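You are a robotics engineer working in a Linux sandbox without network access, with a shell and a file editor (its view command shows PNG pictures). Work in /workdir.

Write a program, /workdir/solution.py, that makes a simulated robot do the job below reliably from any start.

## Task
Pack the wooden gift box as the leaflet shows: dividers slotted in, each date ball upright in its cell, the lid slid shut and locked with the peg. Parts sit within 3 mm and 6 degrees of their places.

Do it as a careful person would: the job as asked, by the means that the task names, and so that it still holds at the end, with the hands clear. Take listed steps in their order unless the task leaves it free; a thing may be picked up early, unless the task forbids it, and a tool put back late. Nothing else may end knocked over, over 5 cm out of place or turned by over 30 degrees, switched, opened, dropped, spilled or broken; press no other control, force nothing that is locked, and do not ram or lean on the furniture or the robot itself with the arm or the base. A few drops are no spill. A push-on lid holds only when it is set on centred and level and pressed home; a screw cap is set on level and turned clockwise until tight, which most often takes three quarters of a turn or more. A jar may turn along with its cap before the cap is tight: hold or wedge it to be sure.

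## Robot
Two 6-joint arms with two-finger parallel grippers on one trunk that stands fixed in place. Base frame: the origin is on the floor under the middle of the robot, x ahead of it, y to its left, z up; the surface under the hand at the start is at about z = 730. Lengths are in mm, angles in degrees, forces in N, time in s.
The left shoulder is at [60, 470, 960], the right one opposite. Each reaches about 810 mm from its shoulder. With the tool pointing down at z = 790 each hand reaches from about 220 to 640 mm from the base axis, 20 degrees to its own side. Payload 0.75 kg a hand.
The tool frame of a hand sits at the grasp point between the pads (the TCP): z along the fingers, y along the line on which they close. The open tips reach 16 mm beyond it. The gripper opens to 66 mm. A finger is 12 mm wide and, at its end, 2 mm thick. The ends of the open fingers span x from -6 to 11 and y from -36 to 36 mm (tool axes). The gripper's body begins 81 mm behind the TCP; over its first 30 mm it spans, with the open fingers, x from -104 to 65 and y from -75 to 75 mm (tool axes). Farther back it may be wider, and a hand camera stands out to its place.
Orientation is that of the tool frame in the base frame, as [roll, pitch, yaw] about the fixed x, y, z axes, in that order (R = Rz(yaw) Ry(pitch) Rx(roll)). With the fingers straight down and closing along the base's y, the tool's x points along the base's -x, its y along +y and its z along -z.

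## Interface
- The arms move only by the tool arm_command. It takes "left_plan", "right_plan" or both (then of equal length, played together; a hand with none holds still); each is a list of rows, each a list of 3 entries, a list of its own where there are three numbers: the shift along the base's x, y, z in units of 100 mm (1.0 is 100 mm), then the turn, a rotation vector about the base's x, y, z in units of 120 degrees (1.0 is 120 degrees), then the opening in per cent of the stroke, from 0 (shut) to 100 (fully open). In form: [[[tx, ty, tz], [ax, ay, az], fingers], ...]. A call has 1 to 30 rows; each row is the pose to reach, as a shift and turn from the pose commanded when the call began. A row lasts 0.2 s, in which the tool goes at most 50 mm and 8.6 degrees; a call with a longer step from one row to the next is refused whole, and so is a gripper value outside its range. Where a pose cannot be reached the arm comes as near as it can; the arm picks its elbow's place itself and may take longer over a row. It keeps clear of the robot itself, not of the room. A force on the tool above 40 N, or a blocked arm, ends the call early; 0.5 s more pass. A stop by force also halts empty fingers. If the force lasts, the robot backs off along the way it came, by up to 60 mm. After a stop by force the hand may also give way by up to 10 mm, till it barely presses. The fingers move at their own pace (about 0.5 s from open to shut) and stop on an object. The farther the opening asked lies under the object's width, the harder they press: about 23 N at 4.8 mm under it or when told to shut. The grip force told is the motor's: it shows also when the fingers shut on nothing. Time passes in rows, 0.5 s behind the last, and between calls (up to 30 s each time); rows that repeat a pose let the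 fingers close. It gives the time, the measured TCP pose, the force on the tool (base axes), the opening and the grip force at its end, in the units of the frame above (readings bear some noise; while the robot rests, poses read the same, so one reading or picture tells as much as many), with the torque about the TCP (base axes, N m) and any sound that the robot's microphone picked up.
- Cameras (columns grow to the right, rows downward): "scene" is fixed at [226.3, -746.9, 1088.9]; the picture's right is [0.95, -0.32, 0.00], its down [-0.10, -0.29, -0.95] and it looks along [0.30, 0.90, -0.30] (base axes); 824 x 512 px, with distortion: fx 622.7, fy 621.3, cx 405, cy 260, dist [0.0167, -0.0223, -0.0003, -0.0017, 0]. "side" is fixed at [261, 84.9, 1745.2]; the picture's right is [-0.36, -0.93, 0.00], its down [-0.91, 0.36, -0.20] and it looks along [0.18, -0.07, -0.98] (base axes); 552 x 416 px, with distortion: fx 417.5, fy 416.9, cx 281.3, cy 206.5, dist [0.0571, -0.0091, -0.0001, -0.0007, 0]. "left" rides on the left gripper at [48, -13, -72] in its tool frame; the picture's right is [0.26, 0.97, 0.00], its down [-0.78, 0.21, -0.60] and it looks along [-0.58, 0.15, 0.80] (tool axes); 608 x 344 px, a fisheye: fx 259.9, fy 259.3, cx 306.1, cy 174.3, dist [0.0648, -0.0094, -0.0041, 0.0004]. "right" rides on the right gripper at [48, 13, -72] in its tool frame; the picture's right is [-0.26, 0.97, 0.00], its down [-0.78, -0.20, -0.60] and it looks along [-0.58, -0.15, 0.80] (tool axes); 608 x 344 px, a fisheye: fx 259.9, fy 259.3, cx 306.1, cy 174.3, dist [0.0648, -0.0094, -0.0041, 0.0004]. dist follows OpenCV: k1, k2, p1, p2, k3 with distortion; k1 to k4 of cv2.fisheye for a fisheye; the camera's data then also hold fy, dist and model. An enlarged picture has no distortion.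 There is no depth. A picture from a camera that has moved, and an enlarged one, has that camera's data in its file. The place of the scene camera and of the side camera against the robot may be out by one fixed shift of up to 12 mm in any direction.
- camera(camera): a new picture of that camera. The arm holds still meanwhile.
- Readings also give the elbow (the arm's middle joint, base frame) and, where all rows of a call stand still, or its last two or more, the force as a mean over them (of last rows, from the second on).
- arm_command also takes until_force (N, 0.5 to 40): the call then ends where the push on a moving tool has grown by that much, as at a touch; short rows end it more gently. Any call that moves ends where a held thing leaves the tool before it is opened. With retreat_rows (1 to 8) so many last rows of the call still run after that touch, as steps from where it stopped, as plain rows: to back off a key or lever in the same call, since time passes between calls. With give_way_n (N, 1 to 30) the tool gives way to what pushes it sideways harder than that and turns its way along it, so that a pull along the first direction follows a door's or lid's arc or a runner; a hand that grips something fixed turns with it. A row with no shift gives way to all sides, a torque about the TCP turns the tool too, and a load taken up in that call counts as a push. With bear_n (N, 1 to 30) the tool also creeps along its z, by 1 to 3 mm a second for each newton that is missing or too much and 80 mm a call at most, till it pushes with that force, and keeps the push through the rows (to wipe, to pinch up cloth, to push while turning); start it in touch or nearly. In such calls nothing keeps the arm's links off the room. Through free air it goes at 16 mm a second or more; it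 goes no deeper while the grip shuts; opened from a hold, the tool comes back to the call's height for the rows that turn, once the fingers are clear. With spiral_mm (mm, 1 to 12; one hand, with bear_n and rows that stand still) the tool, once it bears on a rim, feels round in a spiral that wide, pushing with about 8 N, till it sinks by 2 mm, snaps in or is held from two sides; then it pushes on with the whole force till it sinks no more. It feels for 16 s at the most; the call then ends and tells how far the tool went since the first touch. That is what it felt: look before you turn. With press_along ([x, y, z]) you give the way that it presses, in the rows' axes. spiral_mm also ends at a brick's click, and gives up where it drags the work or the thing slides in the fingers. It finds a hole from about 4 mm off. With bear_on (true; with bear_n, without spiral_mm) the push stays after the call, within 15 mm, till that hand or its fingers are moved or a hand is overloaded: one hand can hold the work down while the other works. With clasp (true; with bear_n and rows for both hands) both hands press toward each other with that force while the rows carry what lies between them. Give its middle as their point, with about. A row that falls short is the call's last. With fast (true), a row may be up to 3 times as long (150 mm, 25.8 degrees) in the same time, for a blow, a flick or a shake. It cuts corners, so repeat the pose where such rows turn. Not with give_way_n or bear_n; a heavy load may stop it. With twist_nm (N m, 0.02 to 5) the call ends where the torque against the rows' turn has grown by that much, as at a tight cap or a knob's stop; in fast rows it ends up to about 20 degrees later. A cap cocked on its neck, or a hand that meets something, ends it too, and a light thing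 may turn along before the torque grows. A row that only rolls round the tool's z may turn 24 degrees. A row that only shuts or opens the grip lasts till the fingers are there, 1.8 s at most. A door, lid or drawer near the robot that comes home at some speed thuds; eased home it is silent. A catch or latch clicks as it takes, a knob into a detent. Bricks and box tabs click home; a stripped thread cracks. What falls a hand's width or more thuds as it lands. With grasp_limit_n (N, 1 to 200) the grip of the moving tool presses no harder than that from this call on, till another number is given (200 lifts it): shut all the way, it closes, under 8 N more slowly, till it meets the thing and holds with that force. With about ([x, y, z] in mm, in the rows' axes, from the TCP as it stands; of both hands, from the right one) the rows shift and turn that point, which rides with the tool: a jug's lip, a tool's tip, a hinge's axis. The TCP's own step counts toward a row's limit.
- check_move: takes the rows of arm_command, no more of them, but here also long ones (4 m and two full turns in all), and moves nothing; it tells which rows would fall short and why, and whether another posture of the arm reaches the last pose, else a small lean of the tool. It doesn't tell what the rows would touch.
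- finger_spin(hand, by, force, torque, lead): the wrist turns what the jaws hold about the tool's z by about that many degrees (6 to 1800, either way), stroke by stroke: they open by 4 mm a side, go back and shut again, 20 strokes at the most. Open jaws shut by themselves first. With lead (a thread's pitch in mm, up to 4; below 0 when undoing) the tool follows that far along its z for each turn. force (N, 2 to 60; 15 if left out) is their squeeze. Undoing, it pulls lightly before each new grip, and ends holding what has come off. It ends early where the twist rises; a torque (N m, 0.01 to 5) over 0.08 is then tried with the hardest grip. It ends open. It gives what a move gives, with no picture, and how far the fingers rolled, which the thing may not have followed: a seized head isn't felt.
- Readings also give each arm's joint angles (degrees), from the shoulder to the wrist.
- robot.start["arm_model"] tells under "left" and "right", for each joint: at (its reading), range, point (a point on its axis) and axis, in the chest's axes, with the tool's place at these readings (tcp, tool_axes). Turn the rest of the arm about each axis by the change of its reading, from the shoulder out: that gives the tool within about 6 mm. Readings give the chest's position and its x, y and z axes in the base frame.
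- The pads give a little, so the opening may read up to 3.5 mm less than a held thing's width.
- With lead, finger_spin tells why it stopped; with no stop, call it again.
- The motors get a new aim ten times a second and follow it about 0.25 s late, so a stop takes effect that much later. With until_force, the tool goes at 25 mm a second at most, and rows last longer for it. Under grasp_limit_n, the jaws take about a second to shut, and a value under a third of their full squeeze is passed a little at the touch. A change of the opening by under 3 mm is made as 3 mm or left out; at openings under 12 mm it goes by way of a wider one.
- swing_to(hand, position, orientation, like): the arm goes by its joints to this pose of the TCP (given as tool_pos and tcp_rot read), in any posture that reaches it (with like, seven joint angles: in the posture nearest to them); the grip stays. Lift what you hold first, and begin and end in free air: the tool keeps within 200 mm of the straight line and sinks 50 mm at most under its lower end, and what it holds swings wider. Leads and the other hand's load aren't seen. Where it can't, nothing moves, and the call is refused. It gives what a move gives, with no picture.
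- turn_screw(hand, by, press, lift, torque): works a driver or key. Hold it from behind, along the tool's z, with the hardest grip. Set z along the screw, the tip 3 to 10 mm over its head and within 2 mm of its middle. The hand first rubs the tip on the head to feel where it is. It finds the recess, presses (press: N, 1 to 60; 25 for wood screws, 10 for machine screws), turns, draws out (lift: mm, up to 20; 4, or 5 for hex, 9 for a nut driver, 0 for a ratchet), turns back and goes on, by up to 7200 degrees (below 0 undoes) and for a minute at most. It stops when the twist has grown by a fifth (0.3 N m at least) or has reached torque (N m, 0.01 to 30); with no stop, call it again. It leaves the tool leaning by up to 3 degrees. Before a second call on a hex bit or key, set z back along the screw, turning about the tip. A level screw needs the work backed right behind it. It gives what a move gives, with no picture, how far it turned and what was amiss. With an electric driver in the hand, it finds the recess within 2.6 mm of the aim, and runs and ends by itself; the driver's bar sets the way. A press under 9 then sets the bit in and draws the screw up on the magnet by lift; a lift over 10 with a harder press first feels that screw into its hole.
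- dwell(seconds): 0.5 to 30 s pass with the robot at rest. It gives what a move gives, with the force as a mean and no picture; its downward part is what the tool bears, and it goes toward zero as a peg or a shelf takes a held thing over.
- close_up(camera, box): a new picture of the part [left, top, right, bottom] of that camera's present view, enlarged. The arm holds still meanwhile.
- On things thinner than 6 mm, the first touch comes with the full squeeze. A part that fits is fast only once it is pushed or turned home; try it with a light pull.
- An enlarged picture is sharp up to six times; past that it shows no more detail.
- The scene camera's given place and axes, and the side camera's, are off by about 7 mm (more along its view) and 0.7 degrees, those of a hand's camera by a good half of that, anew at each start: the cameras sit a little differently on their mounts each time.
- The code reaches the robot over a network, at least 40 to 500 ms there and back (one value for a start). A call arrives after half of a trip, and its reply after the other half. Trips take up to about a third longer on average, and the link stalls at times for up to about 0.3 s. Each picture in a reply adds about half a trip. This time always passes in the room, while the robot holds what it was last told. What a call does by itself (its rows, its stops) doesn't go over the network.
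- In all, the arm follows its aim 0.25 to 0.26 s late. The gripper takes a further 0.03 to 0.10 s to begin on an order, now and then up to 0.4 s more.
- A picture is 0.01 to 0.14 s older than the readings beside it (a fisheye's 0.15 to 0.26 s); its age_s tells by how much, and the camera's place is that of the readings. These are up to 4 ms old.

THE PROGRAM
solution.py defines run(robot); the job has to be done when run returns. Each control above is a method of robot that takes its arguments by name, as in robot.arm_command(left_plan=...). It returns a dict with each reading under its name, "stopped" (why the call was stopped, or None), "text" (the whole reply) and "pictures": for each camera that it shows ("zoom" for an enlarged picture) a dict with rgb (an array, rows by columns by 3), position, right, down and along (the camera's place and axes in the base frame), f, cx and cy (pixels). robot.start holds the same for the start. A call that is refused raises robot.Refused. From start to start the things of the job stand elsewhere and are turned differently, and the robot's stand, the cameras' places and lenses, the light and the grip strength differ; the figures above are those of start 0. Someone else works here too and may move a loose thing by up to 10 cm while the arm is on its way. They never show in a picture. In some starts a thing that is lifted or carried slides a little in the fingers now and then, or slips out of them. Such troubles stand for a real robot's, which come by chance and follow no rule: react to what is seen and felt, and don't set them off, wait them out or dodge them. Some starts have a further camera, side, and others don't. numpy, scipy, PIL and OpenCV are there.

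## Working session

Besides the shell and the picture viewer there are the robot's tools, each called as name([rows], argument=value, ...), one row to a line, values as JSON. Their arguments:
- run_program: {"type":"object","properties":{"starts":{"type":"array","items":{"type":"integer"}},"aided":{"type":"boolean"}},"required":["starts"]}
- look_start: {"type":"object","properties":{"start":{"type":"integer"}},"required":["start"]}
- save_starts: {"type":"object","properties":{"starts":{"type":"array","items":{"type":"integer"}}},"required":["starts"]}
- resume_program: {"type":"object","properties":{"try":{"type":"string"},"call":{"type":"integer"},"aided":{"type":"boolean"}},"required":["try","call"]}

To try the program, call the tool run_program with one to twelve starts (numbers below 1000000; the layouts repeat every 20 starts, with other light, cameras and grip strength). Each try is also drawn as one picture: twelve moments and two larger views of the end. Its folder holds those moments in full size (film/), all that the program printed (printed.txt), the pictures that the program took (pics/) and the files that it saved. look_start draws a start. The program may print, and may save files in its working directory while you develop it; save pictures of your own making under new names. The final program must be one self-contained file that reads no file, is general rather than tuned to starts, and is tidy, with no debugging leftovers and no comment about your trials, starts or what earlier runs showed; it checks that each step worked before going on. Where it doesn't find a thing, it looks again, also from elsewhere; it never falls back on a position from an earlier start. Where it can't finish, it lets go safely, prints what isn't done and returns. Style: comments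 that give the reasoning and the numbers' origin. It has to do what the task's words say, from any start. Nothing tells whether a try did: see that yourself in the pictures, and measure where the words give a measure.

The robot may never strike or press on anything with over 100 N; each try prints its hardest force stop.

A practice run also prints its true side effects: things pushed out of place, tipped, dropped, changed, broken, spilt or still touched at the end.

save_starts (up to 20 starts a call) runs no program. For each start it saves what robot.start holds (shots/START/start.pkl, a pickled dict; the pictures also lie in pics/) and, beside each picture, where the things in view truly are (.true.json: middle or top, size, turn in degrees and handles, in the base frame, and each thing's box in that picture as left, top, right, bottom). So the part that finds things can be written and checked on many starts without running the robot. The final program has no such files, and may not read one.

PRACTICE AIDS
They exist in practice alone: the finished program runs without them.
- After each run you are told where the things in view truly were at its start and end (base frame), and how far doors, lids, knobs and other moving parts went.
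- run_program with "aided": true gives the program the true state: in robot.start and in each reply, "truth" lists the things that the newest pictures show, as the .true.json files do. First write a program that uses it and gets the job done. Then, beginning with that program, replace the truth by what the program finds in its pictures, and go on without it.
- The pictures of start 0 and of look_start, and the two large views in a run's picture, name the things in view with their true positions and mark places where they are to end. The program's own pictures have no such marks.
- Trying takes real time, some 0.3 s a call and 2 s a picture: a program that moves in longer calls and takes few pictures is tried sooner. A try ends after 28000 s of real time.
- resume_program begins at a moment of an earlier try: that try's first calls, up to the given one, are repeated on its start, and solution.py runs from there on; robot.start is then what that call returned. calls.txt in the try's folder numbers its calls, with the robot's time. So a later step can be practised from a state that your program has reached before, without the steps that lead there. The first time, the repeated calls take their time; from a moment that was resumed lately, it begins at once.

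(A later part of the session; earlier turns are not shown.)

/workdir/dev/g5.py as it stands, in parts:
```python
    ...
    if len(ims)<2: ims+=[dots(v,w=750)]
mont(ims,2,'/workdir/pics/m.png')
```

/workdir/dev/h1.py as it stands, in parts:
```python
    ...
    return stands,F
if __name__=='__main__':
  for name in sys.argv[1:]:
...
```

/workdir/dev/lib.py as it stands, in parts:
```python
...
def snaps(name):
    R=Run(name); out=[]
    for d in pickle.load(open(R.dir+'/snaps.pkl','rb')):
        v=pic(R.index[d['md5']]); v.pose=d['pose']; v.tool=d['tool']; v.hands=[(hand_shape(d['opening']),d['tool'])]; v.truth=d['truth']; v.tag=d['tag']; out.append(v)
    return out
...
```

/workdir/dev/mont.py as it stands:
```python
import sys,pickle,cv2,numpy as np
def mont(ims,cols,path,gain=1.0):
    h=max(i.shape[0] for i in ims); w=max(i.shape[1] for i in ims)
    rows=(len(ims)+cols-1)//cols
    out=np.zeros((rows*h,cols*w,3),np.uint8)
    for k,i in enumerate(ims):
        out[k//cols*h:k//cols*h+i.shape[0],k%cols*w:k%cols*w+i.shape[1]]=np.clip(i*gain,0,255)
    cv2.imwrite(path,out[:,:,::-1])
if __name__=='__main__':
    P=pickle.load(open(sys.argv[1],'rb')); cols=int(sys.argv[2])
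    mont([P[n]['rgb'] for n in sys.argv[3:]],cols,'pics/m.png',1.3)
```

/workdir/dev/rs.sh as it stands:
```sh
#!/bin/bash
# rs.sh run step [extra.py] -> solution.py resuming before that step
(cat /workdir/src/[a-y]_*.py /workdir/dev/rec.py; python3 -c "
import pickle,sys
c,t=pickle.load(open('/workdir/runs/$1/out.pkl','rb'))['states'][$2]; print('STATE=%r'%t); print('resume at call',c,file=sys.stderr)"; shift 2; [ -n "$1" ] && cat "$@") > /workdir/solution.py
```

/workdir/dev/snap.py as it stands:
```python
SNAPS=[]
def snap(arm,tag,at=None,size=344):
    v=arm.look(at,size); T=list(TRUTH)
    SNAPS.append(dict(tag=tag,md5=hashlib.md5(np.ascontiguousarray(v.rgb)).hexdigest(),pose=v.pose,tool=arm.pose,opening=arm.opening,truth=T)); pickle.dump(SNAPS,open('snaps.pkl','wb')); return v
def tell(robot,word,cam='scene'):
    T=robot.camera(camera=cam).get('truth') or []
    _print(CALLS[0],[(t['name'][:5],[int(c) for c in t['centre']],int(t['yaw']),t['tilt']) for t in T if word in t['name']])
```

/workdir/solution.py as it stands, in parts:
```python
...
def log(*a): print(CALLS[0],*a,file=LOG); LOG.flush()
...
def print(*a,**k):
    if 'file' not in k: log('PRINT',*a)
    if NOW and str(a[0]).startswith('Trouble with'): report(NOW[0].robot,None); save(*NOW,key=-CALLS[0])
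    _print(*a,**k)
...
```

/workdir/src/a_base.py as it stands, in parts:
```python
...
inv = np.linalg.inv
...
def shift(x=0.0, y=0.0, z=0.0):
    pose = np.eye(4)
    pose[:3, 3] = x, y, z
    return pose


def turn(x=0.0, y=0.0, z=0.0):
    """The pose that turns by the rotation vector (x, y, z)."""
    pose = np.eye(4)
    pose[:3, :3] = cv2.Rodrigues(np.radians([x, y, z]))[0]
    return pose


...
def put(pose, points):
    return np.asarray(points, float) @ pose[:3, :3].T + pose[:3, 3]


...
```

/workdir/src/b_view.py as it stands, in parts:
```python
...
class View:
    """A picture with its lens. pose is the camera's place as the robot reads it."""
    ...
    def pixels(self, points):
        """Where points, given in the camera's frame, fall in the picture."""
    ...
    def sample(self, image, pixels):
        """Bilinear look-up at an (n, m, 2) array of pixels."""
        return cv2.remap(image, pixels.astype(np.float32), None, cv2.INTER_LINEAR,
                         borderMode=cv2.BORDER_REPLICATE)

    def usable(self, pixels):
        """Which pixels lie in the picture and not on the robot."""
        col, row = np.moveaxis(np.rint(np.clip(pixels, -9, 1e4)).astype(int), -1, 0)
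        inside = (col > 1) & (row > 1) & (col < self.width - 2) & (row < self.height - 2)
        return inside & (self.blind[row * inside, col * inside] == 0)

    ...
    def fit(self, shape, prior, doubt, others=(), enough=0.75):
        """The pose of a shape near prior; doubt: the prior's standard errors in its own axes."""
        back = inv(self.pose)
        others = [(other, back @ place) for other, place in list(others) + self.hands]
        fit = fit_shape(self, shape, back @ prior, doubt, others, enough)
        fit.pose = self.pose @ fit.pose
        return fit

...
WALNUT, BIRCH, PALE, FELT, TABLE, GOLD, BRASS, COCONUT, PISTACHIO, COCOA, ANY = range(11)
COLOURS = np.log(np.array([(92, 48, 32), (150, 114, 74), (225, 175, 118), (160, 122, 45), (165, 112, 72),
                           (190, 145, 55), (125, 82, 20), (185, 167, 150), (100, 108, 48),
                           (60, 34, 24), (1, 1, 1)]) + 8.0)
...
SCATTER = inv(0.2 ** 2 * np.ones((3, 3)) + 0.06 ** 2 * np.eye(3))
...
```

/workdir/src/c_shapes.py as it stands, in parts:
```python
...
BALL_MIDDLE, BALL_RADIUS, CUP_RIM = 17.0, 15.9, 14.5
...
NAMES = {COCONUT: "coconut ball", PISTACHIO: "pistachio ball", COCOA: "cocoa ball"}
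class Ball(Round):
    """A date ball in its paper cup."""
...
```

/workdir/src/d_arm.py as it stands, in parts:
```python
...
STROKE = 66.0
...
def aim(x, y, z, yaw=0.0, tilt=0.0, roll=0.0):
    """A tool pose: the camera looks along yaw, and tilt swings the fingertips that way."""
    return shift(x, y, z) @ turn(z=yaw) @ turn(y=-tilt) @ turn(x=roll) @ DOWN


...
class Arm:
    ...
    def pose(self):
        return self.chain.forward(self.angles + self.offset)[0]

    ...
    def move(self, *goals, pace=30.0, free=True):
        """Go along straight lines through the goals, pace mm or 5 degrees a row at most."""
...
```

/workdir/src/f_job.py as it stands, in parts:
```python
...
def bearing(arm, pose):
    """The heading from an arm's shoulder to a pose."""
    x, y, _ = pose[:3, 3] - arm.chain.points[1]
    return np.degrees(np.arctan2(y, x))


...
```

```bash
cd /workdir && grep -v -E "settle|fit_ball<find.* 0\.[0-5]|TRUTHS|set_ball_down| box " runs/038_start44/log.txt | awk '$1>=290' | cut -c1-140 | head -110;  grep TRUTHS runs/038_start44/log.txt | grep -o "'coconut date ball', \[[^)]*)" | grep -v 752
```

```text
290 grip right 60 -> 59.7 0.1
291   move r move<rise [ 588.1 -289.4  848.8] by 80.0 miss [-0.7  0.6 -4.5] F [18.2 10.4 -1.9]
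293   move r move<search [ 450. -215.  895.] by 164.0 miss [0.5 0.7 4.4] F [ 4.7  2.7 -0.4]
294 #20 find_round<find coconut_ball 0.52 55 [ 2.2 -1.3  0.8  0.  -0.   0. ] @ [ 419.8 -158.6  740.8]
294 #21 find_round<find coconut_ball 0.67 74 [ 0.5 -1.8 -1.2  0.   0.   0. ] @ [ 430.1 -228.1  738.8]
294 #22 find_round<find coconut_ball 0.38 41 [ 1.9 -2.7  0.9 -0.  -0.  -0. ] @ [ 434.4 -308.5  740.9]
294 #23 find_round<find coconut_ball 0.28 29 [ 3.7 -2.1  0.3  0.   0.   0. ] @ [ 694.2 -142.9  740.3]
294 #24 find_round<find coconut_ball 0.16 16 [17.4  3.3  1.5 -0.   0.   0. ] @ [ 701.9 -104.5  741.5]
295   move r move<find [ 430.1 -228.1  823.8] by 79.5 miss [1.6 0.9 3.3] F [-1.6 -0.5 -0.9]
296 #25 fit_ball<find coconut_ball 0.72 60 [-2.3 -0.8  3.9  0.  -0.  -0. ] @ [ 427.8 -229.   742.6]
297   move r move<take [ 427.2 -231.6  815. ] by 13.7 miss [ 0.  -0.5  1.1] F [ 0.4  1.3 -2.9]
298 #50 take<lift_ball coconut_ball 0.82 66 [ 0.5 -0.2 -1.4  0.   0.   0. ] @ [ 428.3 -229.1  741.2]
299   move r move<take [ 427.7 -231.7  768.5] by 47.6 miss [1.9 1.1 1.8] F [ 0.1  1.2 -2.2]
301 #51 take<lift_ball coconut_ball 0.60 49 [-0.   0.6 -0.8 -0.  -0.  -0. ] @ [ 428.3 -228.5  740.3]
302 grip right 0 -> 32.7 4.7
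303   move r move<rise [ 427.8 -232.   827.6] by 58.0 miss [-1.1 -0.1  1.1] F [ 0.8  1.1 -1.4]
304 #52 lift_ball<take_ball coconut_ball 0.89 51 [ 0.8  0.2 -0.1  0.   0.  -0. ] @ [ 428.1 -228.2  799.3]
305   move r move<carry [428.3  87.7 827.1] by 319.8 miss [-2.  -1.1 -6.3] F [ 7.8 11.8 -0.4]
306   move r move<carry [428.4  87.8 805.1] by 15.9 miss [-0.7 -0.5 -1.2] F [-2.4 -2.6  0.1]
307 #54 add_ball<first coconut_ball 0.89 51 [-0.2 -0.1  0.   0.   0.  -0. ] @ [429.   90.9 774.6]
308   move r move<carry [427.7  86.8 776.7] by 27.2 miss [-0.5 -1.5 -0.9] F [ -8.1 -10.1  -0.8]
310   move r move<carry [427.7  86.8 767.2] by 9.1 miss [ 0.2  0.  -0.8] F [-2.1 -2.6  0.1]
316 grip right 39 -> 36.1 0.0
318 grip right 0 -> 32.3 4.5
325 grip right 39 -> 39.1 0.1
327   move r move<rise [426.4  84.2 843.9] by 75.0 miss [-2.2 -1.6 -3.5] F [ 4.2  5.9 -0.9]
327 STEP 8 a coconut ball t=508
328   move r move<search [ 450. -215.  895.] by 303.7 miss [ 1.9 -2.   3.5] F [-1.5 -0.3 -2.3]
329 #75 find_round<find coconut_ball 0.34 37 [ 2.1 -1.5  0.7 -0.  -0.   0. ] @ [ 434.5 -308.5  740.7]
329 #76 find_round<find coconut_ball 0.49 48 [ 2.1 -1.9  0.5  0.  -0.   0. ] @ [ 419.6 -158.9  740.5]
329 #77 find_round<find coconut_ball 0.25 26 [ 2.3 -1.9  0.1  0.   0.  -0. ] @ [ 694.2 -142.4  740.1]
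329 #78 find_round<find coconut_ball 0.17 17 [16.8  3.2  1.5 -0.   0.   0. ] @ [ 701.3 -104.4  741.5]
329 #79 find_round<find coconut_ball 0.11 9 [ 0.  -8.9 -0.6  0.   0.  -0. ] @ [405.5 -14.4 739.4]
330   move r move<find [ 419.6 -158.9  825.5] by 98.7 miss [1.8 1.8 1.9] F [-0.4 -0.9 -1.5]
331 #80 fit_ball<find coconut_ball 0.61 51 [-1.5 -0.6  1.4  0.   0.   0. ] @ [ 418.1 -159.6  742. ]
332   move r move<take [ 420.3 -157.6  814.3] by 13.2 miss [0.5 0.9 2.4] F [-5.8 -5.3 -1.7]
333 #105 take<lift_ball coconut_ball 0.57 47 [ 0.3  0.7  0.2  0.   0.  -0. ] @ [ 417.8 -158.8  742.2]
334   move r move<take [ 420.  -156.9  769.5] by 47.2 miss [-0.4 -0.7  0.4] F [-0.8  0.3 -0.7]
338 #106 take<lift_ball coconut_ball 0.38 30 [-1.7 -0.   0.3 -0.  -0.  -0. ] @ [ 416.6 -160.   742.5]
338 #107 take<lift_ball coconut_ball 0.37 29 [-1.7  0.1  0.8 -0.  -0.   0. ] @ [ 416.4 -159.8  742.9]
339 grip right 0 -> 33.1 4.7
340   move r move<rise [ 419.8 -156.5  828.6] by 58.0 miss [ 0.7 -0.  -0.4] F [ 4.   3.1 -0.4]
341 #108 lift_ball<take_ball coconut_ball 0.48 28 [-1.  -0.1  0.  -0.  -0.  -0. ] @ [ 416.6 -160.7  800.1]
341 #109 lift_ball<take_ball coconut_ball 0.50 29 [-1.5 -0.2  0.7 -0.  -0.  -0. ] @ [ 416.3 -161.1  800.7]
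342   move r move<carry [380.2  29.8 826.3] by 190.6 miss [-2.4  0.3 -3.3] F [ 9.6 16.2 -1.1]
343   move r move<carry [380.1  29.7 804.3] by 18.9 miss [-1.  -1.5 -2.2] F [ 9.  15.6 -0.7]
344 #111 add_ball<<module> coconut_ball 0.40 23 [ 0.3  0.4 -0.1 -0.  -0.   0. ] @ [373.7  27.9 773.9]
344 #112 add_ball<<module> coconut_ball 0.37 21 [ 0.4  0.4 -0.2 -0.  -0.   0. ] @ [373.8  27.9 773.8]
345   move r move<carry [380.6  30.2 774.5] by 27.7 miss [0.5 0.2 1.5] F [-6.  -7.8 -0.3]
346   move r move<carry [380.6  30.2 765. ] by 11.0 miss [1.3 0.8 3.9] F [-11.3 -17.4   1.7]
353 grip right 39 -> 38.8 0.0
355   move r move<rise [382.2  31.9 843.3] by 75.0 miss [-0.3  0.8 -3.4] F [ 9.3 15.3 -0.3]
355 STEP 9 a coconut ball t=548
356   move r move<search [ 450. -215.  895.] by 262.7 miss [ 0.  -0.8  3.5] F [5.8 4.  0.7]
357 #121 find_round<find coconut_ball 0.39 43 [ 2.8 -1.1  0.8 -0.  -0.  -0. ] @ [ 434.8 -308.4  740.8]
357 #122 find_round<find coconut_ball 0.27 27 [ 4.2 -0.2  0.3  0.   0.   0. ] @ [ 694.3 -142.5  740.3]
357 #123 find_round<find coconut_ball 0.16 16 [17.7  5.4  1.6 -0.   0.   0. ] @ [ 703.3 -103.9  741.6]
357 #124 find_round<find coconut_ball 0.69 27 [-6.   2.8  0.2 -0.  -0.  -0. ] @ [381.1  26.9 740.2]
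357 #125 find_round<find coconut_ball 0.24 15 [ 9.3 -0.4  0.1  0.   0.   0. ] @ [466.8 -28.7 740.1]
358   move r move<search [ 520. -215.  895.] by 70.1 miss [-1.2 -1.1  0.3] F [4.2 1.6 0. ]
359 #126 find_round<find coconut_ball 0.23 24 [ 6.   6.6  0.5 -0.   0.  -0. ] @ [ 698.7 -143.5  740.5]
359 #127 find_round<find coconut_ball 0.20 20 [-1.9  3.6 -0.1 -0.   0.  -0. ] @ [ 756.9 -142.   739.9]
359 #128 find_round<find coconut_ball 0.05 3 [-0.4 -1.4 -0.1  0.  -0.  -0. ] @ [ 692.4 -109.5  739.9]
359 #129 find_round<find coconut_ball 0.00 0 [-0. -0.  0.  0. -0. -0.] @ [745.3 -91.6 740. ]
360   move r move<search [ 430. -150.  895.] by 110.7 miss [-0.5  1.9 -0.8] F [ 4.8  5.9 -1. ]
361 #130 find_round<find coconut_ball 0.55 56 [ 1.1 -2.8  0.3 -0.  -0.  -0. ] @ [ 433.6 -313.   740.3]
361 #131 find_round<find coconut_ball 0.79 27 [-1.2  4.4  0.2 -0.  -0.  -0. ] @ [428.2  82.8 740.2]
361 #132 find_round<find coconut_ball 0.73 33 [ 2.2  3.2  0.2 -0.  -0.   0. ] @ [380.7  26.  740.2]
361 #133 find_round<find coconut_ball 0.11 10 [  3.7 -10.   -0.4   0.    0.   -0. ] @ [410.7 -14.2 739.6]
361 #134 find_round<find coconut_ball 0.11 11 [-2.4 -4.  -0.4  0.  -0.  -0. ] @ [667.  -30.6 739.6]
362   move r move<find [ 433.6 -313.   825.3] by 178.7 miss [2.5 0.2 3.8] F [ 3.2  0.9 -0.4]
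363 #151 fit_ball<find coconut_ball 0.60 49 [ 0.6 -0.3  1.6 -0.   0.   0. ] @ [ 442.8 -299.5  754.5]
364   move r move<take [ 431.3 -311.8  815.2] by 14.8 miss [-2.2  0.9 -0.3] F [-1.4 -0.2 -1.7]
365 #160 take<lift_ball coconut_ball 0.53 42 [ 1.5 -1.   0.5  0.   0.   0. ] @ [ 444.1 -302.6  752.9]
365 #161 take<lift_ball coconut_ball 0.53 42 [ 1.5 -1.   0.5 -0.   0.   0. ] @ [ 444.1 -302.6  752.9]
366   move r move<take [ 429.9 -311.4  768.9] by 45.9 miss [1.7 1.2 0.7] F [ 2.2  0.  -5.1]
368 #162 take<lift_ball coconut_ball 0.43 42 [ 0.7  1.3 -1.  -0.  -0.  -0. ] @ [ 445.4 -303.4  751.9]
368 #163 take<lift_ball coconut_ball 0.40 40 [ 0.7  1.4 -1.2  0.  -0.   0. ] @ [ 445.6 -303.3  751.8]
369 grip right 0 -> 31.5 5.3
370   move r move<rise [ 431.2 -311.8  826.9] by 58.0 miss [ 1.2 -0.4  2.9] F [ 2.6 -1.5  0.4]
371 #164 lift_ball<take_ball coconut_ball 0.51 37 [-0.6 -0.  -1.2  0.  -0.  -0. ] @ [ 447.9 -303.1  813.2]
371 #165 lift_ball<take_ball coconut_ball 0.54 40 [-0.2  0.  -2.6  0.   0.  -0. ] @ [ 449.  -302.6  812.3]
372   move r move<stand_ball [ 434.6 -224.4  842.4] by 88.7 miss [-2.2  1.9 -1.9] F [-10.1  -6.1  -0.6]
373   move r move<stand_ball [ 434.6 -224.4  772.4] by 68.2 miss [-0.4 -0.7 -2. ] F [-1.1  0.  -0.8]
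376 grip right 56 -> 55.5 0.0
377   move r move<rise [ 434.2 -224.8  840.4] by 70.0 miss [ 0.1 -0.1 -1.4] F [10.   6.6 -1.3]
378   move r move<search [ 450. -215.  895.] by 59.0 miss [-0.4 -1.3 -0.3] F [ 2.3  1.  -2.2]
379 #166 find_round<find coconut_ball 0.61 66 [ 1.6 -0.9  1.2  0.  -0.  -0. ] @ [ 415.2 -236.7  741.2]
379 #167 find_round<find coconut_ball 0.28 28 [ 3.4 -1.5  0.2  0.   0.   0. ] @ [ 692.9 -142.8  740.2]
379 #168 find_round<find coconut_ball 0.16 16 [17.5  3.7  1.6 -0.   0.   0. ] @ [ 699.5 -104.6  741.6]
379 #169 find_round<find coconut_ball 0.72 26 [-5.2  3.7  0.2 -0.  -0.  -0. ] @ [379.8  27.4 740.2]
379 #170 find_round<find coconut_ball 0.28 17 [ 8.6 -0.4  0.1  0.   0.   0. ] @ [465.6 -24.7 740.1]
380   move r move<find [ 415.2 -236.7  826.2] by 79.3 miss [0.2 1.1 3.1] F [ 0.   0.4 -0.5]
381 #187 fit_ball<find coconut_ball 0.65 53 [ 2.5 -0.4  0.6  0.   0.   0. ] @ [ 425.  -226.5  753.9]
382   move r move<take [ 413.8 -238.8  815. ] by 14.8 miss [-0.4  0.7  1.3] F [ 0.3 -0.3  0.2]
383 #196 take<lift_ball coconut_ball 0.55 44 [ 1.1 -0.  -0.7 -0.   0.  -0. ] @ [ 425.2 -226.2  752.7]
384   move r move<take [ 414.  -238.6  768.7] by 47.6 miss [1.6 0.5 1.1] F [ 3.4  0.6 -2.5]
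386 #197 take<lift_ball coconut_ball 0.26 23 [-0.2  0.7  1.1 -0.  -0.  -0. ] @ [ 425.  -227.4  753.2]
386 #198 take<lift_ball coconut_ball 0.30 27 [-0.6  0.9  1.8 -0.  -0.  -0. ] @ [ 424.8 -227.9  753.8]
386 PRINT Trouble with a coconut ball: the coconut ball isn't seen where it should be.
388 grip left 66.0 -> 65.7 0.0
389 grip right 60.4 -> 60.4 0.0
390   move r move<rise [ 414.  -238.3  865. ] by 96.0 miss [-0.4 -0.6 -0.4] F [-3.9 -1.5 -0.7]
393   move l move<search [400. 138. 910.] by 215.4 miss [ 0.2 -2.6  2.2] F [ 5.  -4.1  1.3]
395 grip left 66.0 -> 65.7 0.0
396 grip right 66.0 -> 65.7 0.1
399   move r move<search [ 450. -215.  895.] by 49.4 miss [-2.3 -0.3 -2.2] F [ 2.3  1.2 -0.7]
400 #200 find_round<find coconut_ball 0.65 70 [ 1.  -0.9  1.2  0.   0.  -0. ] @ [ 415.8 -237.1  741.2]
400 #201 find_round<find coconut_ball 0.24 24 [ 6.9 -2.8  0.5  0.   0.   0. ] @ [ 694.7 -143.   740.5]
400 #202 find_round<find coconut_ball 0.07 7 [6.5 0.4 0.5 0.  0.  0. ] @ [ 689.8 -106.8  740.5]
'coconut date ball', [418.0, -237.0, 756.0], -47.0, 107)
'coconut date ball', [418.0, -237.0, 756.0], -47.0, 107)
'coconut date ball', [419.0, -237.0, 815.0], -47.0, 107)
'coconut date ball', [398.0, -183.0, 756.0], -61.0, 131)
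'coconut date ball', [398.0, -183.0, 756.0], -61.0, 131)
'coconut date ball', [398.0, -183.0, 756.0], -61.0, 131)
```

```bash
cd /workdir && cat > dev/survey.py <<'EOF'

def survey(robot,job):
    arm=job.right; arm.asked=STROKE
    arm.move(aim(450,-215,895,10)); snap(arm,'far')
    for t in [t for t in robot.camera(camera='scene')['truth'] if 'ball' in t['name']]:
        c=np.array(t['centre'])+(1,-1,0); P=shift(c[0],c[1],c[2]-16)
        for side in (-45,45):
            spot=next(filter(arm.reaches,(P@turn(z=bearing(arm,P))@aim(5,side,85,0,tilt) for tilt in (5,20,35))),None)
            if spot is None: continue
            arm.move(spot); snap(arm,(t,side,'zoom'),c,344)
EOF
dev/rs.sh 034_start44 7 dev/snap.py dev/survey.py <(echo "
def exp(robot,job):
    r=robot.dwell(seconds=.5)
    for a in job.arms: a.read(r); a.command=a.chain.forward(a.angles+a.bias)[0]; a.asked=a.opening
    job.right.swing(aim(450,-215,895,10)); survey(robot,job)"); sed -n '76,82p' runs/038_start44/calls.txt; grep RESULT runs/038_start44/log.txt
```

```text
76 127.0 s close_up
77 128.5 s arm_command
78 130.6 s arm_command
79 133.8 s arm_command
80 133.9 s close_up
81 134.2 s close_up
82 136.1 s arm_command
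494 RESULT box [380.0, 33.0] 0.0 coco+0+0 2.0,1.5,0 T106 | coco+0-4 18.0,22.5,4 T131 | coco+1+1 0.0,-1.5,0 | coco+4-3 -11.0,-9.5,4 | coco+4-4 -14.0,-11.5,4 T107 | coco+4-5 14.0,-22.5,4 T107 | lid 176.0,271.0,-26 | long 0.5,-0.5,0 | long 0.5,0.5,0 | peg 42.3,-442.5,-24 | pist+2-6 23.0,26.5,4 | pist+3-3 -18.0,-22.5,4 T107 | pist+3-4 -24.0,-15.5,4 T71 | short 0.0,0.0,0 | short 0.0,0.0,0resume at call 212
```

resume_program(try="038_start44", call=292, aided=true)

```text
start 44: the program ran to its end; ended at 501 s after 44 calls; force stops 0; side effects: none; picture: runs/039_start44/film.png
truly, at the start (base frame, mm): wooden gift box middle [535.0, 20.0, 757.0], turned -99.0 degrees; long divider middle [403.0, 321.0, 752.0], turned -95.0 degrees; short divider middle [340.0, 327.0, 752.0], turned -95.0 degrees; long divider middle [435.0, 318.0, 752.0], turned -95.0 degrees; short divider middle [371.0, 324.0, 752.0], turned -95.0 degrees; coconut date ball middle [431.0, -158.0, 756.0], turned -89.0 degrees; coconut date ball middle [432.0, -228.0, 756.0], turned -89.0 degrees; coconut date ball middle [434.0, -298.0, 756.0], turned -89.0 degrees; pistachio date ball middle [506.0, -157.0, 756.0], turned -89.0 degrees; pistachio date ball middle [507.0, -227.0, 756.0], turned -89.0 degrees; pistachio date ball middle [509.0, -297.0, 756.0], turned -89.0 degrees; cocoa date ball middle [581.0, -156.0, 756.0], turned -89.0 degrees; cocoa date ball middle [582.0, -226.0, 756.0], turned -89.0 degrees; cocoa date ball middle [584.0, -296.0, 756.0], turned -89.0 degrees; sliding window lid middle [554.0, 307.0, 757.0], turned -95.0 degrees; brass peg middle [369.0, -315.0, 760.0], turned -89.0 degrees
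truly, at the end (base frame, mm): wooden gift box middle [381.0, 33.0, 757.0], turned -90.0 degrees; long divider middle [407.0, 31.0, 748.0], turned -90.0 degrees; short divider middle [381.0, 2.0, 748.0], turned 0.0 degrees; long divider middle [354.0, 31.0, 748.0], turned -90.0 degrees; short divider middle [381.0, 61.0, 748.0], turned 0.0 degrees; coconut date ball middle [421.0, -158.0, 756.0], turned -129.0 degrees; coconut date ball middle [432.0, -228.0, 756.0], turned -89.0 degrees; coconut date ball middle [435.0, -311.0, 756.0], turned -39.0 degrees; pistachio date ball middle [522.0, -170.0, 756.0], turned -158.0 degrees; pistachio date ball middle [515.0, -221.0, 756.0], turned -48.0 degrees; pistachio date ball middle [509.0, -297.0, 756.0], turned -89.0 degrees; cocoa date ball middle [581.0, -156.0, 756.0], turned -89.0 degrees; cocoa date ball middle [578.0, -217.0, 756.0], turned -156.0 degrees; cocoa date ball middle [607.0, -286.0, 756.0], turned -45.0 degrees; sliding window lid middle [556.0, 307.0, 757.0], turned -95.0 degrees; brass peg middle [369.0, -314.0, 760.0], turned -89.0 degrees
```

```bash
cd /workdir && cat > dev/h3.py <<'EOF'
from lib import *
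S=snaps(sys.argv[1])[1:]; ims=[]
for v in S:
    t=v.tag[0]; c=v.pixels(put(inv(v.pose),np.array(t['centre'])+(0,0,0))).astype(int); x,y=np.clip(c-125,0,358)
    im=v.rgb[y:y+250,x:x+250].copy(); cv2.putText(im,'%d %d'%(t['tilt'],v.tag[1]),(3,14),0,.5,(255,255,255)); ims.append(im)
mont(ims,6,'/workdir/pics/m.png')
EOF
cd dev; python3 h3.py 039_start44
```

```text
(no output)
```

View /workdir/pics/m.png

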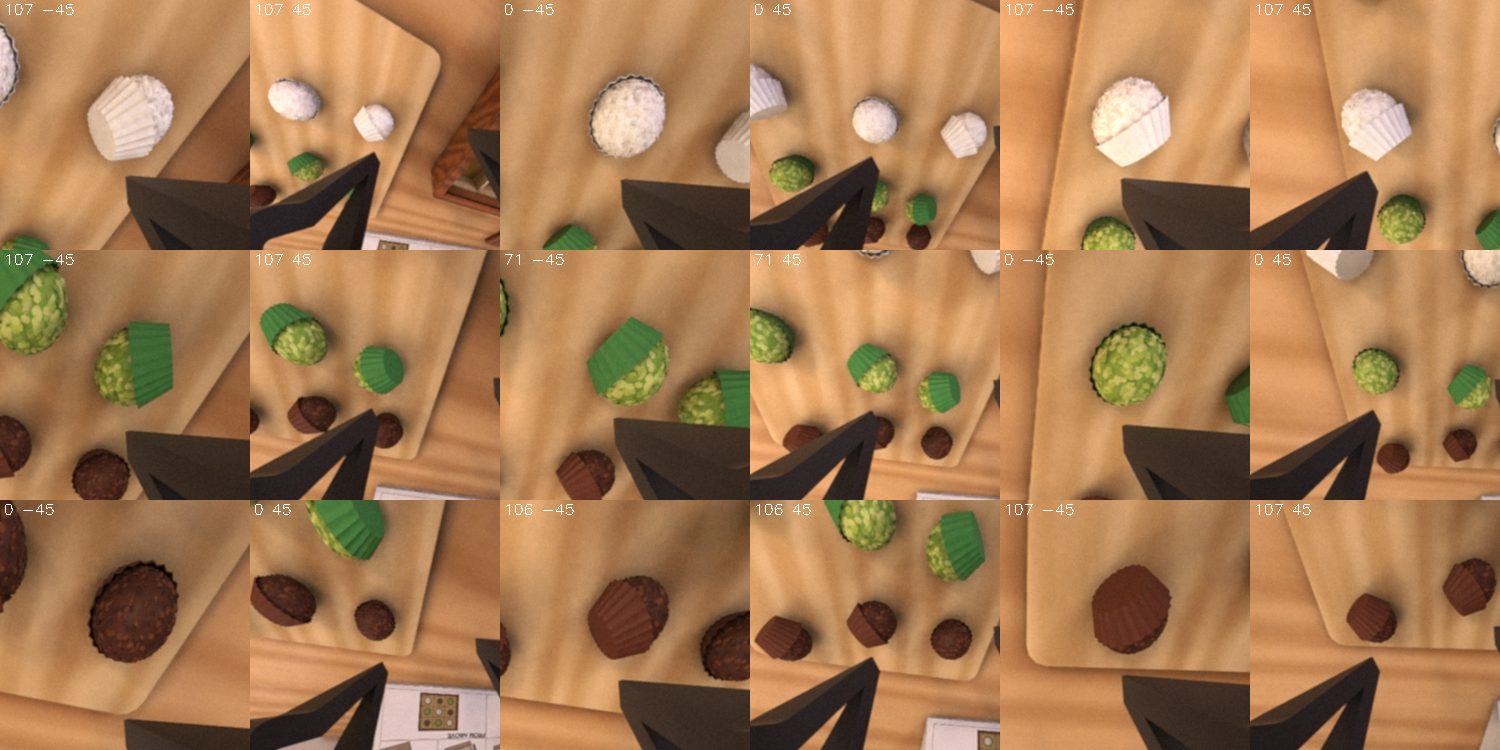

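```bash
cd /workdir && cat > dev/h4.py <<'EOF'
from lib import *
def shrink(v,c,ppm):
    p=put(inv(v.pose),c); k=ppm/(v.focal[0]/p[2]); rgb=cv2.resize(v.rgb,None,fx=k,fy=k,interpolation=cv2.INTER_AREA)
    w=View(dict(rgb=rgb,f=v.focal[0]*k,cx=(v.centre[0]+.5)*k-.5,cy=(v.centre[1]+.5)*k-.5,position=v.pose[:3,3],right=v.pose[:3,0],down=v.pose[:3,1],along=v.pose[:3,2])); w.hands=v.hands; return w
if __name__=='__main__':
  S=snaps(sys.argv[1])[1:]
  H=[(0,0)]+[(l,w) for l in (71,107,135,) for w in range(0,360,20)]+[(180,0)]
  for a,b in zip(S[::2],S[1::2]):
    t=a.tag[0]; shape=Ball([f for f,n in NAMES.items() if n[:6]==t['name'][:6]][0]); c=np.array(t['centre'])+(1,-1,0); t0=time.time(); R=[]
    for v in (a,b):
        if float(sys.argv[2]): v=shrink(v,c,float(sys.argv[2]))
        s=v.fit(shape,shift(*c)@shift(z=-17),[6,6,2,.1,.1,.1]); m=shift(*put(s.pose,(0,0,17)))
        R.append([v.fit(shape,m@turn(z=w)@turn(y=l)@shift(z=-17),[2.5,2.5,2.5,.1,.1,.1],enough=0).share for l,w in H])
    R=np.array(R); o=np.argsort(-R.sum(0))[:4]
    print(t['name'][:6],t['tilt'],'upright',R[:,0],[(H[k],R[:,k].round(2).tolist()) for k in o],'%.1fs'%(time.time()-t0))
EOF
cd dev; python3 h4.py 039_start44 1.9 > /tmp/a.txt & python3 h4.py 039_start44 0 > /tmp/b.txt; wait; cat /tmp/a.txt; echo; cat /tmp/b.txt
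```

```text
coconu 107 upright [0.43 0.44] [((107, 140), [0.86, 0.85]), ((71, 160), [0.79, 0.7]), ((135, 120), [0.66, 0.78]), ((135, 140), [0.64, 0.7])] 4.9s
coconu 0 upright [0.91 0.74] [((0, 0), [0.91, 0.74]), ((180, 0), [0.92, 0.58]), ((135, 20), [0.6, 0.72]), ((135, 60), [0.73, 0.54])] 3.5s
coconu 107 upright [0.55 0.56] [((107, 220), [0.69, 0.69]), ((71, 220), [0.64, 0.65]), ((135, 240), [0.56, 0.67]), ((135, 220), [0.7, 0.5])] 4.9s
pistac 107 upright [0.65 0.6 ] [((107, 300), [0.63, 0.67]), ((0, 0), [0.65, 0.6]), ((107, 120), [0.54, 0.67]), ((135, 320), [0.73, 0.47])] 4.8s
pistac 71 upright [0.59 0.61] [((71, 60), [0.65, 0.64]), ((107, 40), [0.44, 0.77]), ((0, 0), [0.59, 0.61]), ((135, 20), [0.57, 0.61])] 4.4s
pistac 0 upright [0.86 0.89] [((0, 0), [0.86, 0.89]), ((180, 0), [0.89, 0.79]), ((135, 0), [0.69, 0.78]), ((135, 20), [0.71, 0.73])] 4.2s
cocoa  0 upright [0.81 0.93] [((0, 0), [0.81, 0.93]), ((180, 0), [0.76, 0.79]), ((135, 20), [0.67, 0.84]), ((135, 40), [0.73, 0.67])] 4.5s
cocoa  106 upright [0.45 0.39] [((135, 120), [0.68, 0.96]), ((107, 120), [0.68, 0.7]), ((71, 140), [0.71, 0.67]), ((107, 140), [0.66, 0.69])] 4.5s
cocoa  107 upright [0.64 0.57] [((107, 40), [0.7, 0.61]), ((135, 0), [0.55, 0.7]), ((0, 0), [0.64, 0.57]), ((71, 220), [0.68, 0.53])] 4.2s

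coconu 107 upright [0.41 0.57] [((107, 140), [0.87, 0.88]), ((71, 160), [0.76, 0.71]), ((135, 140), [0.64, 0.81]), ((135, 120), [0.62, 0.8])] 4.8s
coconu 0 upright [0.85 0.78] [((0, 0), [0.85, 0.78]), ((180, 0), [0.81, 0.77]), ((135, 20), [0.54, 0.88]), ((135, 340), [0.56, 0.77])] 4.3s
coconu 107 upright [0.5  0.58] [((107, 220), [0.68, 0.71]), ((71, 220), [0.62, 0.65]), ((135, 220), [0.69, 0.5]), ((180, 0), [0.63, 0.56])] 5.0s
pistac 107 upright [0.63 0.69] [((107, 300), [0.6, 0.84]), ((71, 280), [0.62, 0.71]), ((0, 0), [0.63, 0.69]), ((135, 320), [0.72, 0.58])] 4.2s
pistac 71 upright [0.52 0.6 ] [((71, 60), [0.63, 0.8]), ((107, 40), [0.44, 0.87]), ((135, 20), [0.59, 0.67]), ((135, 40), [0.52, 0.66])] 4.3s
pistac 0 upright [0.82 0.86] [((180, 0), [0.89, 0.94]), ((0, 0), [0.82, 0.86]), ((135, 0), [0.63, 0.96]), ((135, 20), [0.67, 0.78])] 4.3s
cocoa  0 upright [0.7  0.89] [((0, 0), [0.7, 0.89]), ((180, 0), [0.67, 0.79]), ((135, 20), [0.55, 0.91]), ((135, 0), [0.54, 0.89])] 4.8s
cocoa  106 upright [0.39 0.5 ] [((135, 120), [0.67, 0.94]), ((107, 120), [0.68, 0.79]), ((71, 140), [0.69, 0.74]), ((107, 140), [0.64, 0.77])] 5.7s
cocoa  107 upright [0.57 0.62] [((107, 40), [0.81, 0.71]), ((71, 220), [0.69, 0.73]), ((180, 0), [0.59, 0.63]), ((135, 0), [0.44, 0.77])] 5.0s
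```

```bash
cd /workdir && cat > dev/h5.py <<'EOF'
from lib import *
def outline_misfits(view, shape, middle, turns):
    sight = middle - view.pose[:3, 3]
    angles = np.radians(np.arange(0, 360, 7.5))
    waves = np.c_[np.cos(angles), np.sin(angles), np.ones_like(angles)]
    outward = waves[:, :2] @ np.linalg.svd(sight[None])[2][1:]
    ticks = np.arange(9, 29, 0.2)
    pixels = view.pixels(put(inv(view.pose), middle + outward[:, None] * ticks[:, None]))
    colour = np.log(view.sample(view.colour, pixels))
    step = COLOURS[shape.own] - COLOURS[BIRCH]
    level = (colour - np.median(colour[:, -20:], axis=(0, 1))) @ SCATTER @ step / (step @ SCATTER @ step)
    seen = ticks[np.cumsum(level.clip(0, 1) - 0.45, 1).argmax(1)]
    cups = np.array([put(pose, shape.parts[0] - (0, 0, BALL_MIDDLE)) for pose in turns])
    cups /= 1 + cups @ sight[:, None] / (sight @ sight)
    support = (cups @ outward.T).max(1).clip(BALL_RADIUS)
    error = (support[:, None] / (outward @ outward.T).clip(0.01)).min(2) - seen
    weights = view.usable(pixels).all(1) & (abs(seen-18)<6)
    error = error[:,weights]; waves=waves[weights]
    error -= error @ waves @ np.linalg.pinv(waves)
    return np.minimum(error ** 2, 2).mean(1)
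H=[(0,0)]+[(l,w) for l in (71,90,107,125,140,160) for w in range(0,360,10)]+[(180,0)]
T=[turn(z=w)@turn(y=l) for l,w in H]
if __name__=='__main__':
  S=snaps(sys.argv[1])[1:]
  for a,b in zip(S[::2],S[1::2]):
    t=a.tag[0]; shape=Ball([f for f,n in NAMES.items() if n[:6]==t['name'][:6]][0]); c=np.array(t['centre'])+(1,-1,0); t0=time.time(); R=[]
    for v in (a,b):
        s=v.fit(shape,shift(*c)@shift(z=-17),[6,6,2,.1,.1,.1]); R.append(outline_misfits(v,shape,put(s.pose,(0,0,17)),T))
    R=np.array(R); o=np.argsort(R.sum(0))[:4]
    print(t['name'][:6],t['tilt'],'upright',R[:,0],[(H[k],R[:,k].round(2).tolist()) for k in o],'%.1fs'%(time.time()-t0))
EOF
cd dev; python3 h5.py 039_start44
```

```text
coconu 107 upright [0.46 0.77] [((107, 140), [0.19, 0.19]), ((107, 130), [0.27, 0.31]), ((125, 130), [0.35, 0.23]), ((90, 140), [0.22, 0.46])] 0.4s
coconu 0 upright [0.19 0.13] [((0, 0), [0.19, 0.13]), ((160, 20), [0.18, 0.16]), ((160, 30), [0.15, 0.21]), ((160, 10), [0.25, 0.14])] 0.1s
coconu 107 upright [0.54 0.5 ] [((107, 230), [0.34, 0.35]), ((107, 220), [0.35, 0.38]), ((125, 220), [0.12, 0.68]), ((125, 230), [0.26, 0.71])] 0.3s
pistac 107 upright [0.46 0.44] [((107, 310), [0.29, 0.14]), ((107, 320), [0.42, 0.23]), ((107, 300), [0.43, 0.24]), ((140, 100), [0.52, 0.19])] 0.3s
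pistac 71 upright [0.42 0.34] [((71, 60), [0.12, 0.28]), ((71, 50), [0.36, 0.32]), ((71, 70), [0.38, 0.36]), ((90, 50), [0.55, 0.2])] 0.3s
pistac 0 upright [0.06 0.12] [((0, 0), [0.06, 0.12]), ((180, 0), [0.1, 0.12]), ((140, 0), [0.25, 0.05]), ((140, 10), [0.18, 0.12])] 0.1s
cocoa  0 upright [0.08 0.2 ] [((0, 0), [0.08, 0.2]), ((140, 20), [0.14, 0.17]), ((140, 10), [0.24, 0.15]), ((140, 30), [0.1, 0.31])] 0.2s
cocoa  106 upright [0.6  1.12] [((107, 130), [0.3, 0.73]), ((107, 120), [0.42, 0.64]), ((90, 310), [0.39, 0.69]), ((140, 350), [0.27, 0.92])] 0.3s
cocoa  107 upright [0.45 0.59] [((160, 60), [0.34, 0.32]), ((160, 70), [0.34, 0.34]), ((90, 40), [0.07, 0.61]), ((160, 50), [0.32, 0.36])] 0.3s
```

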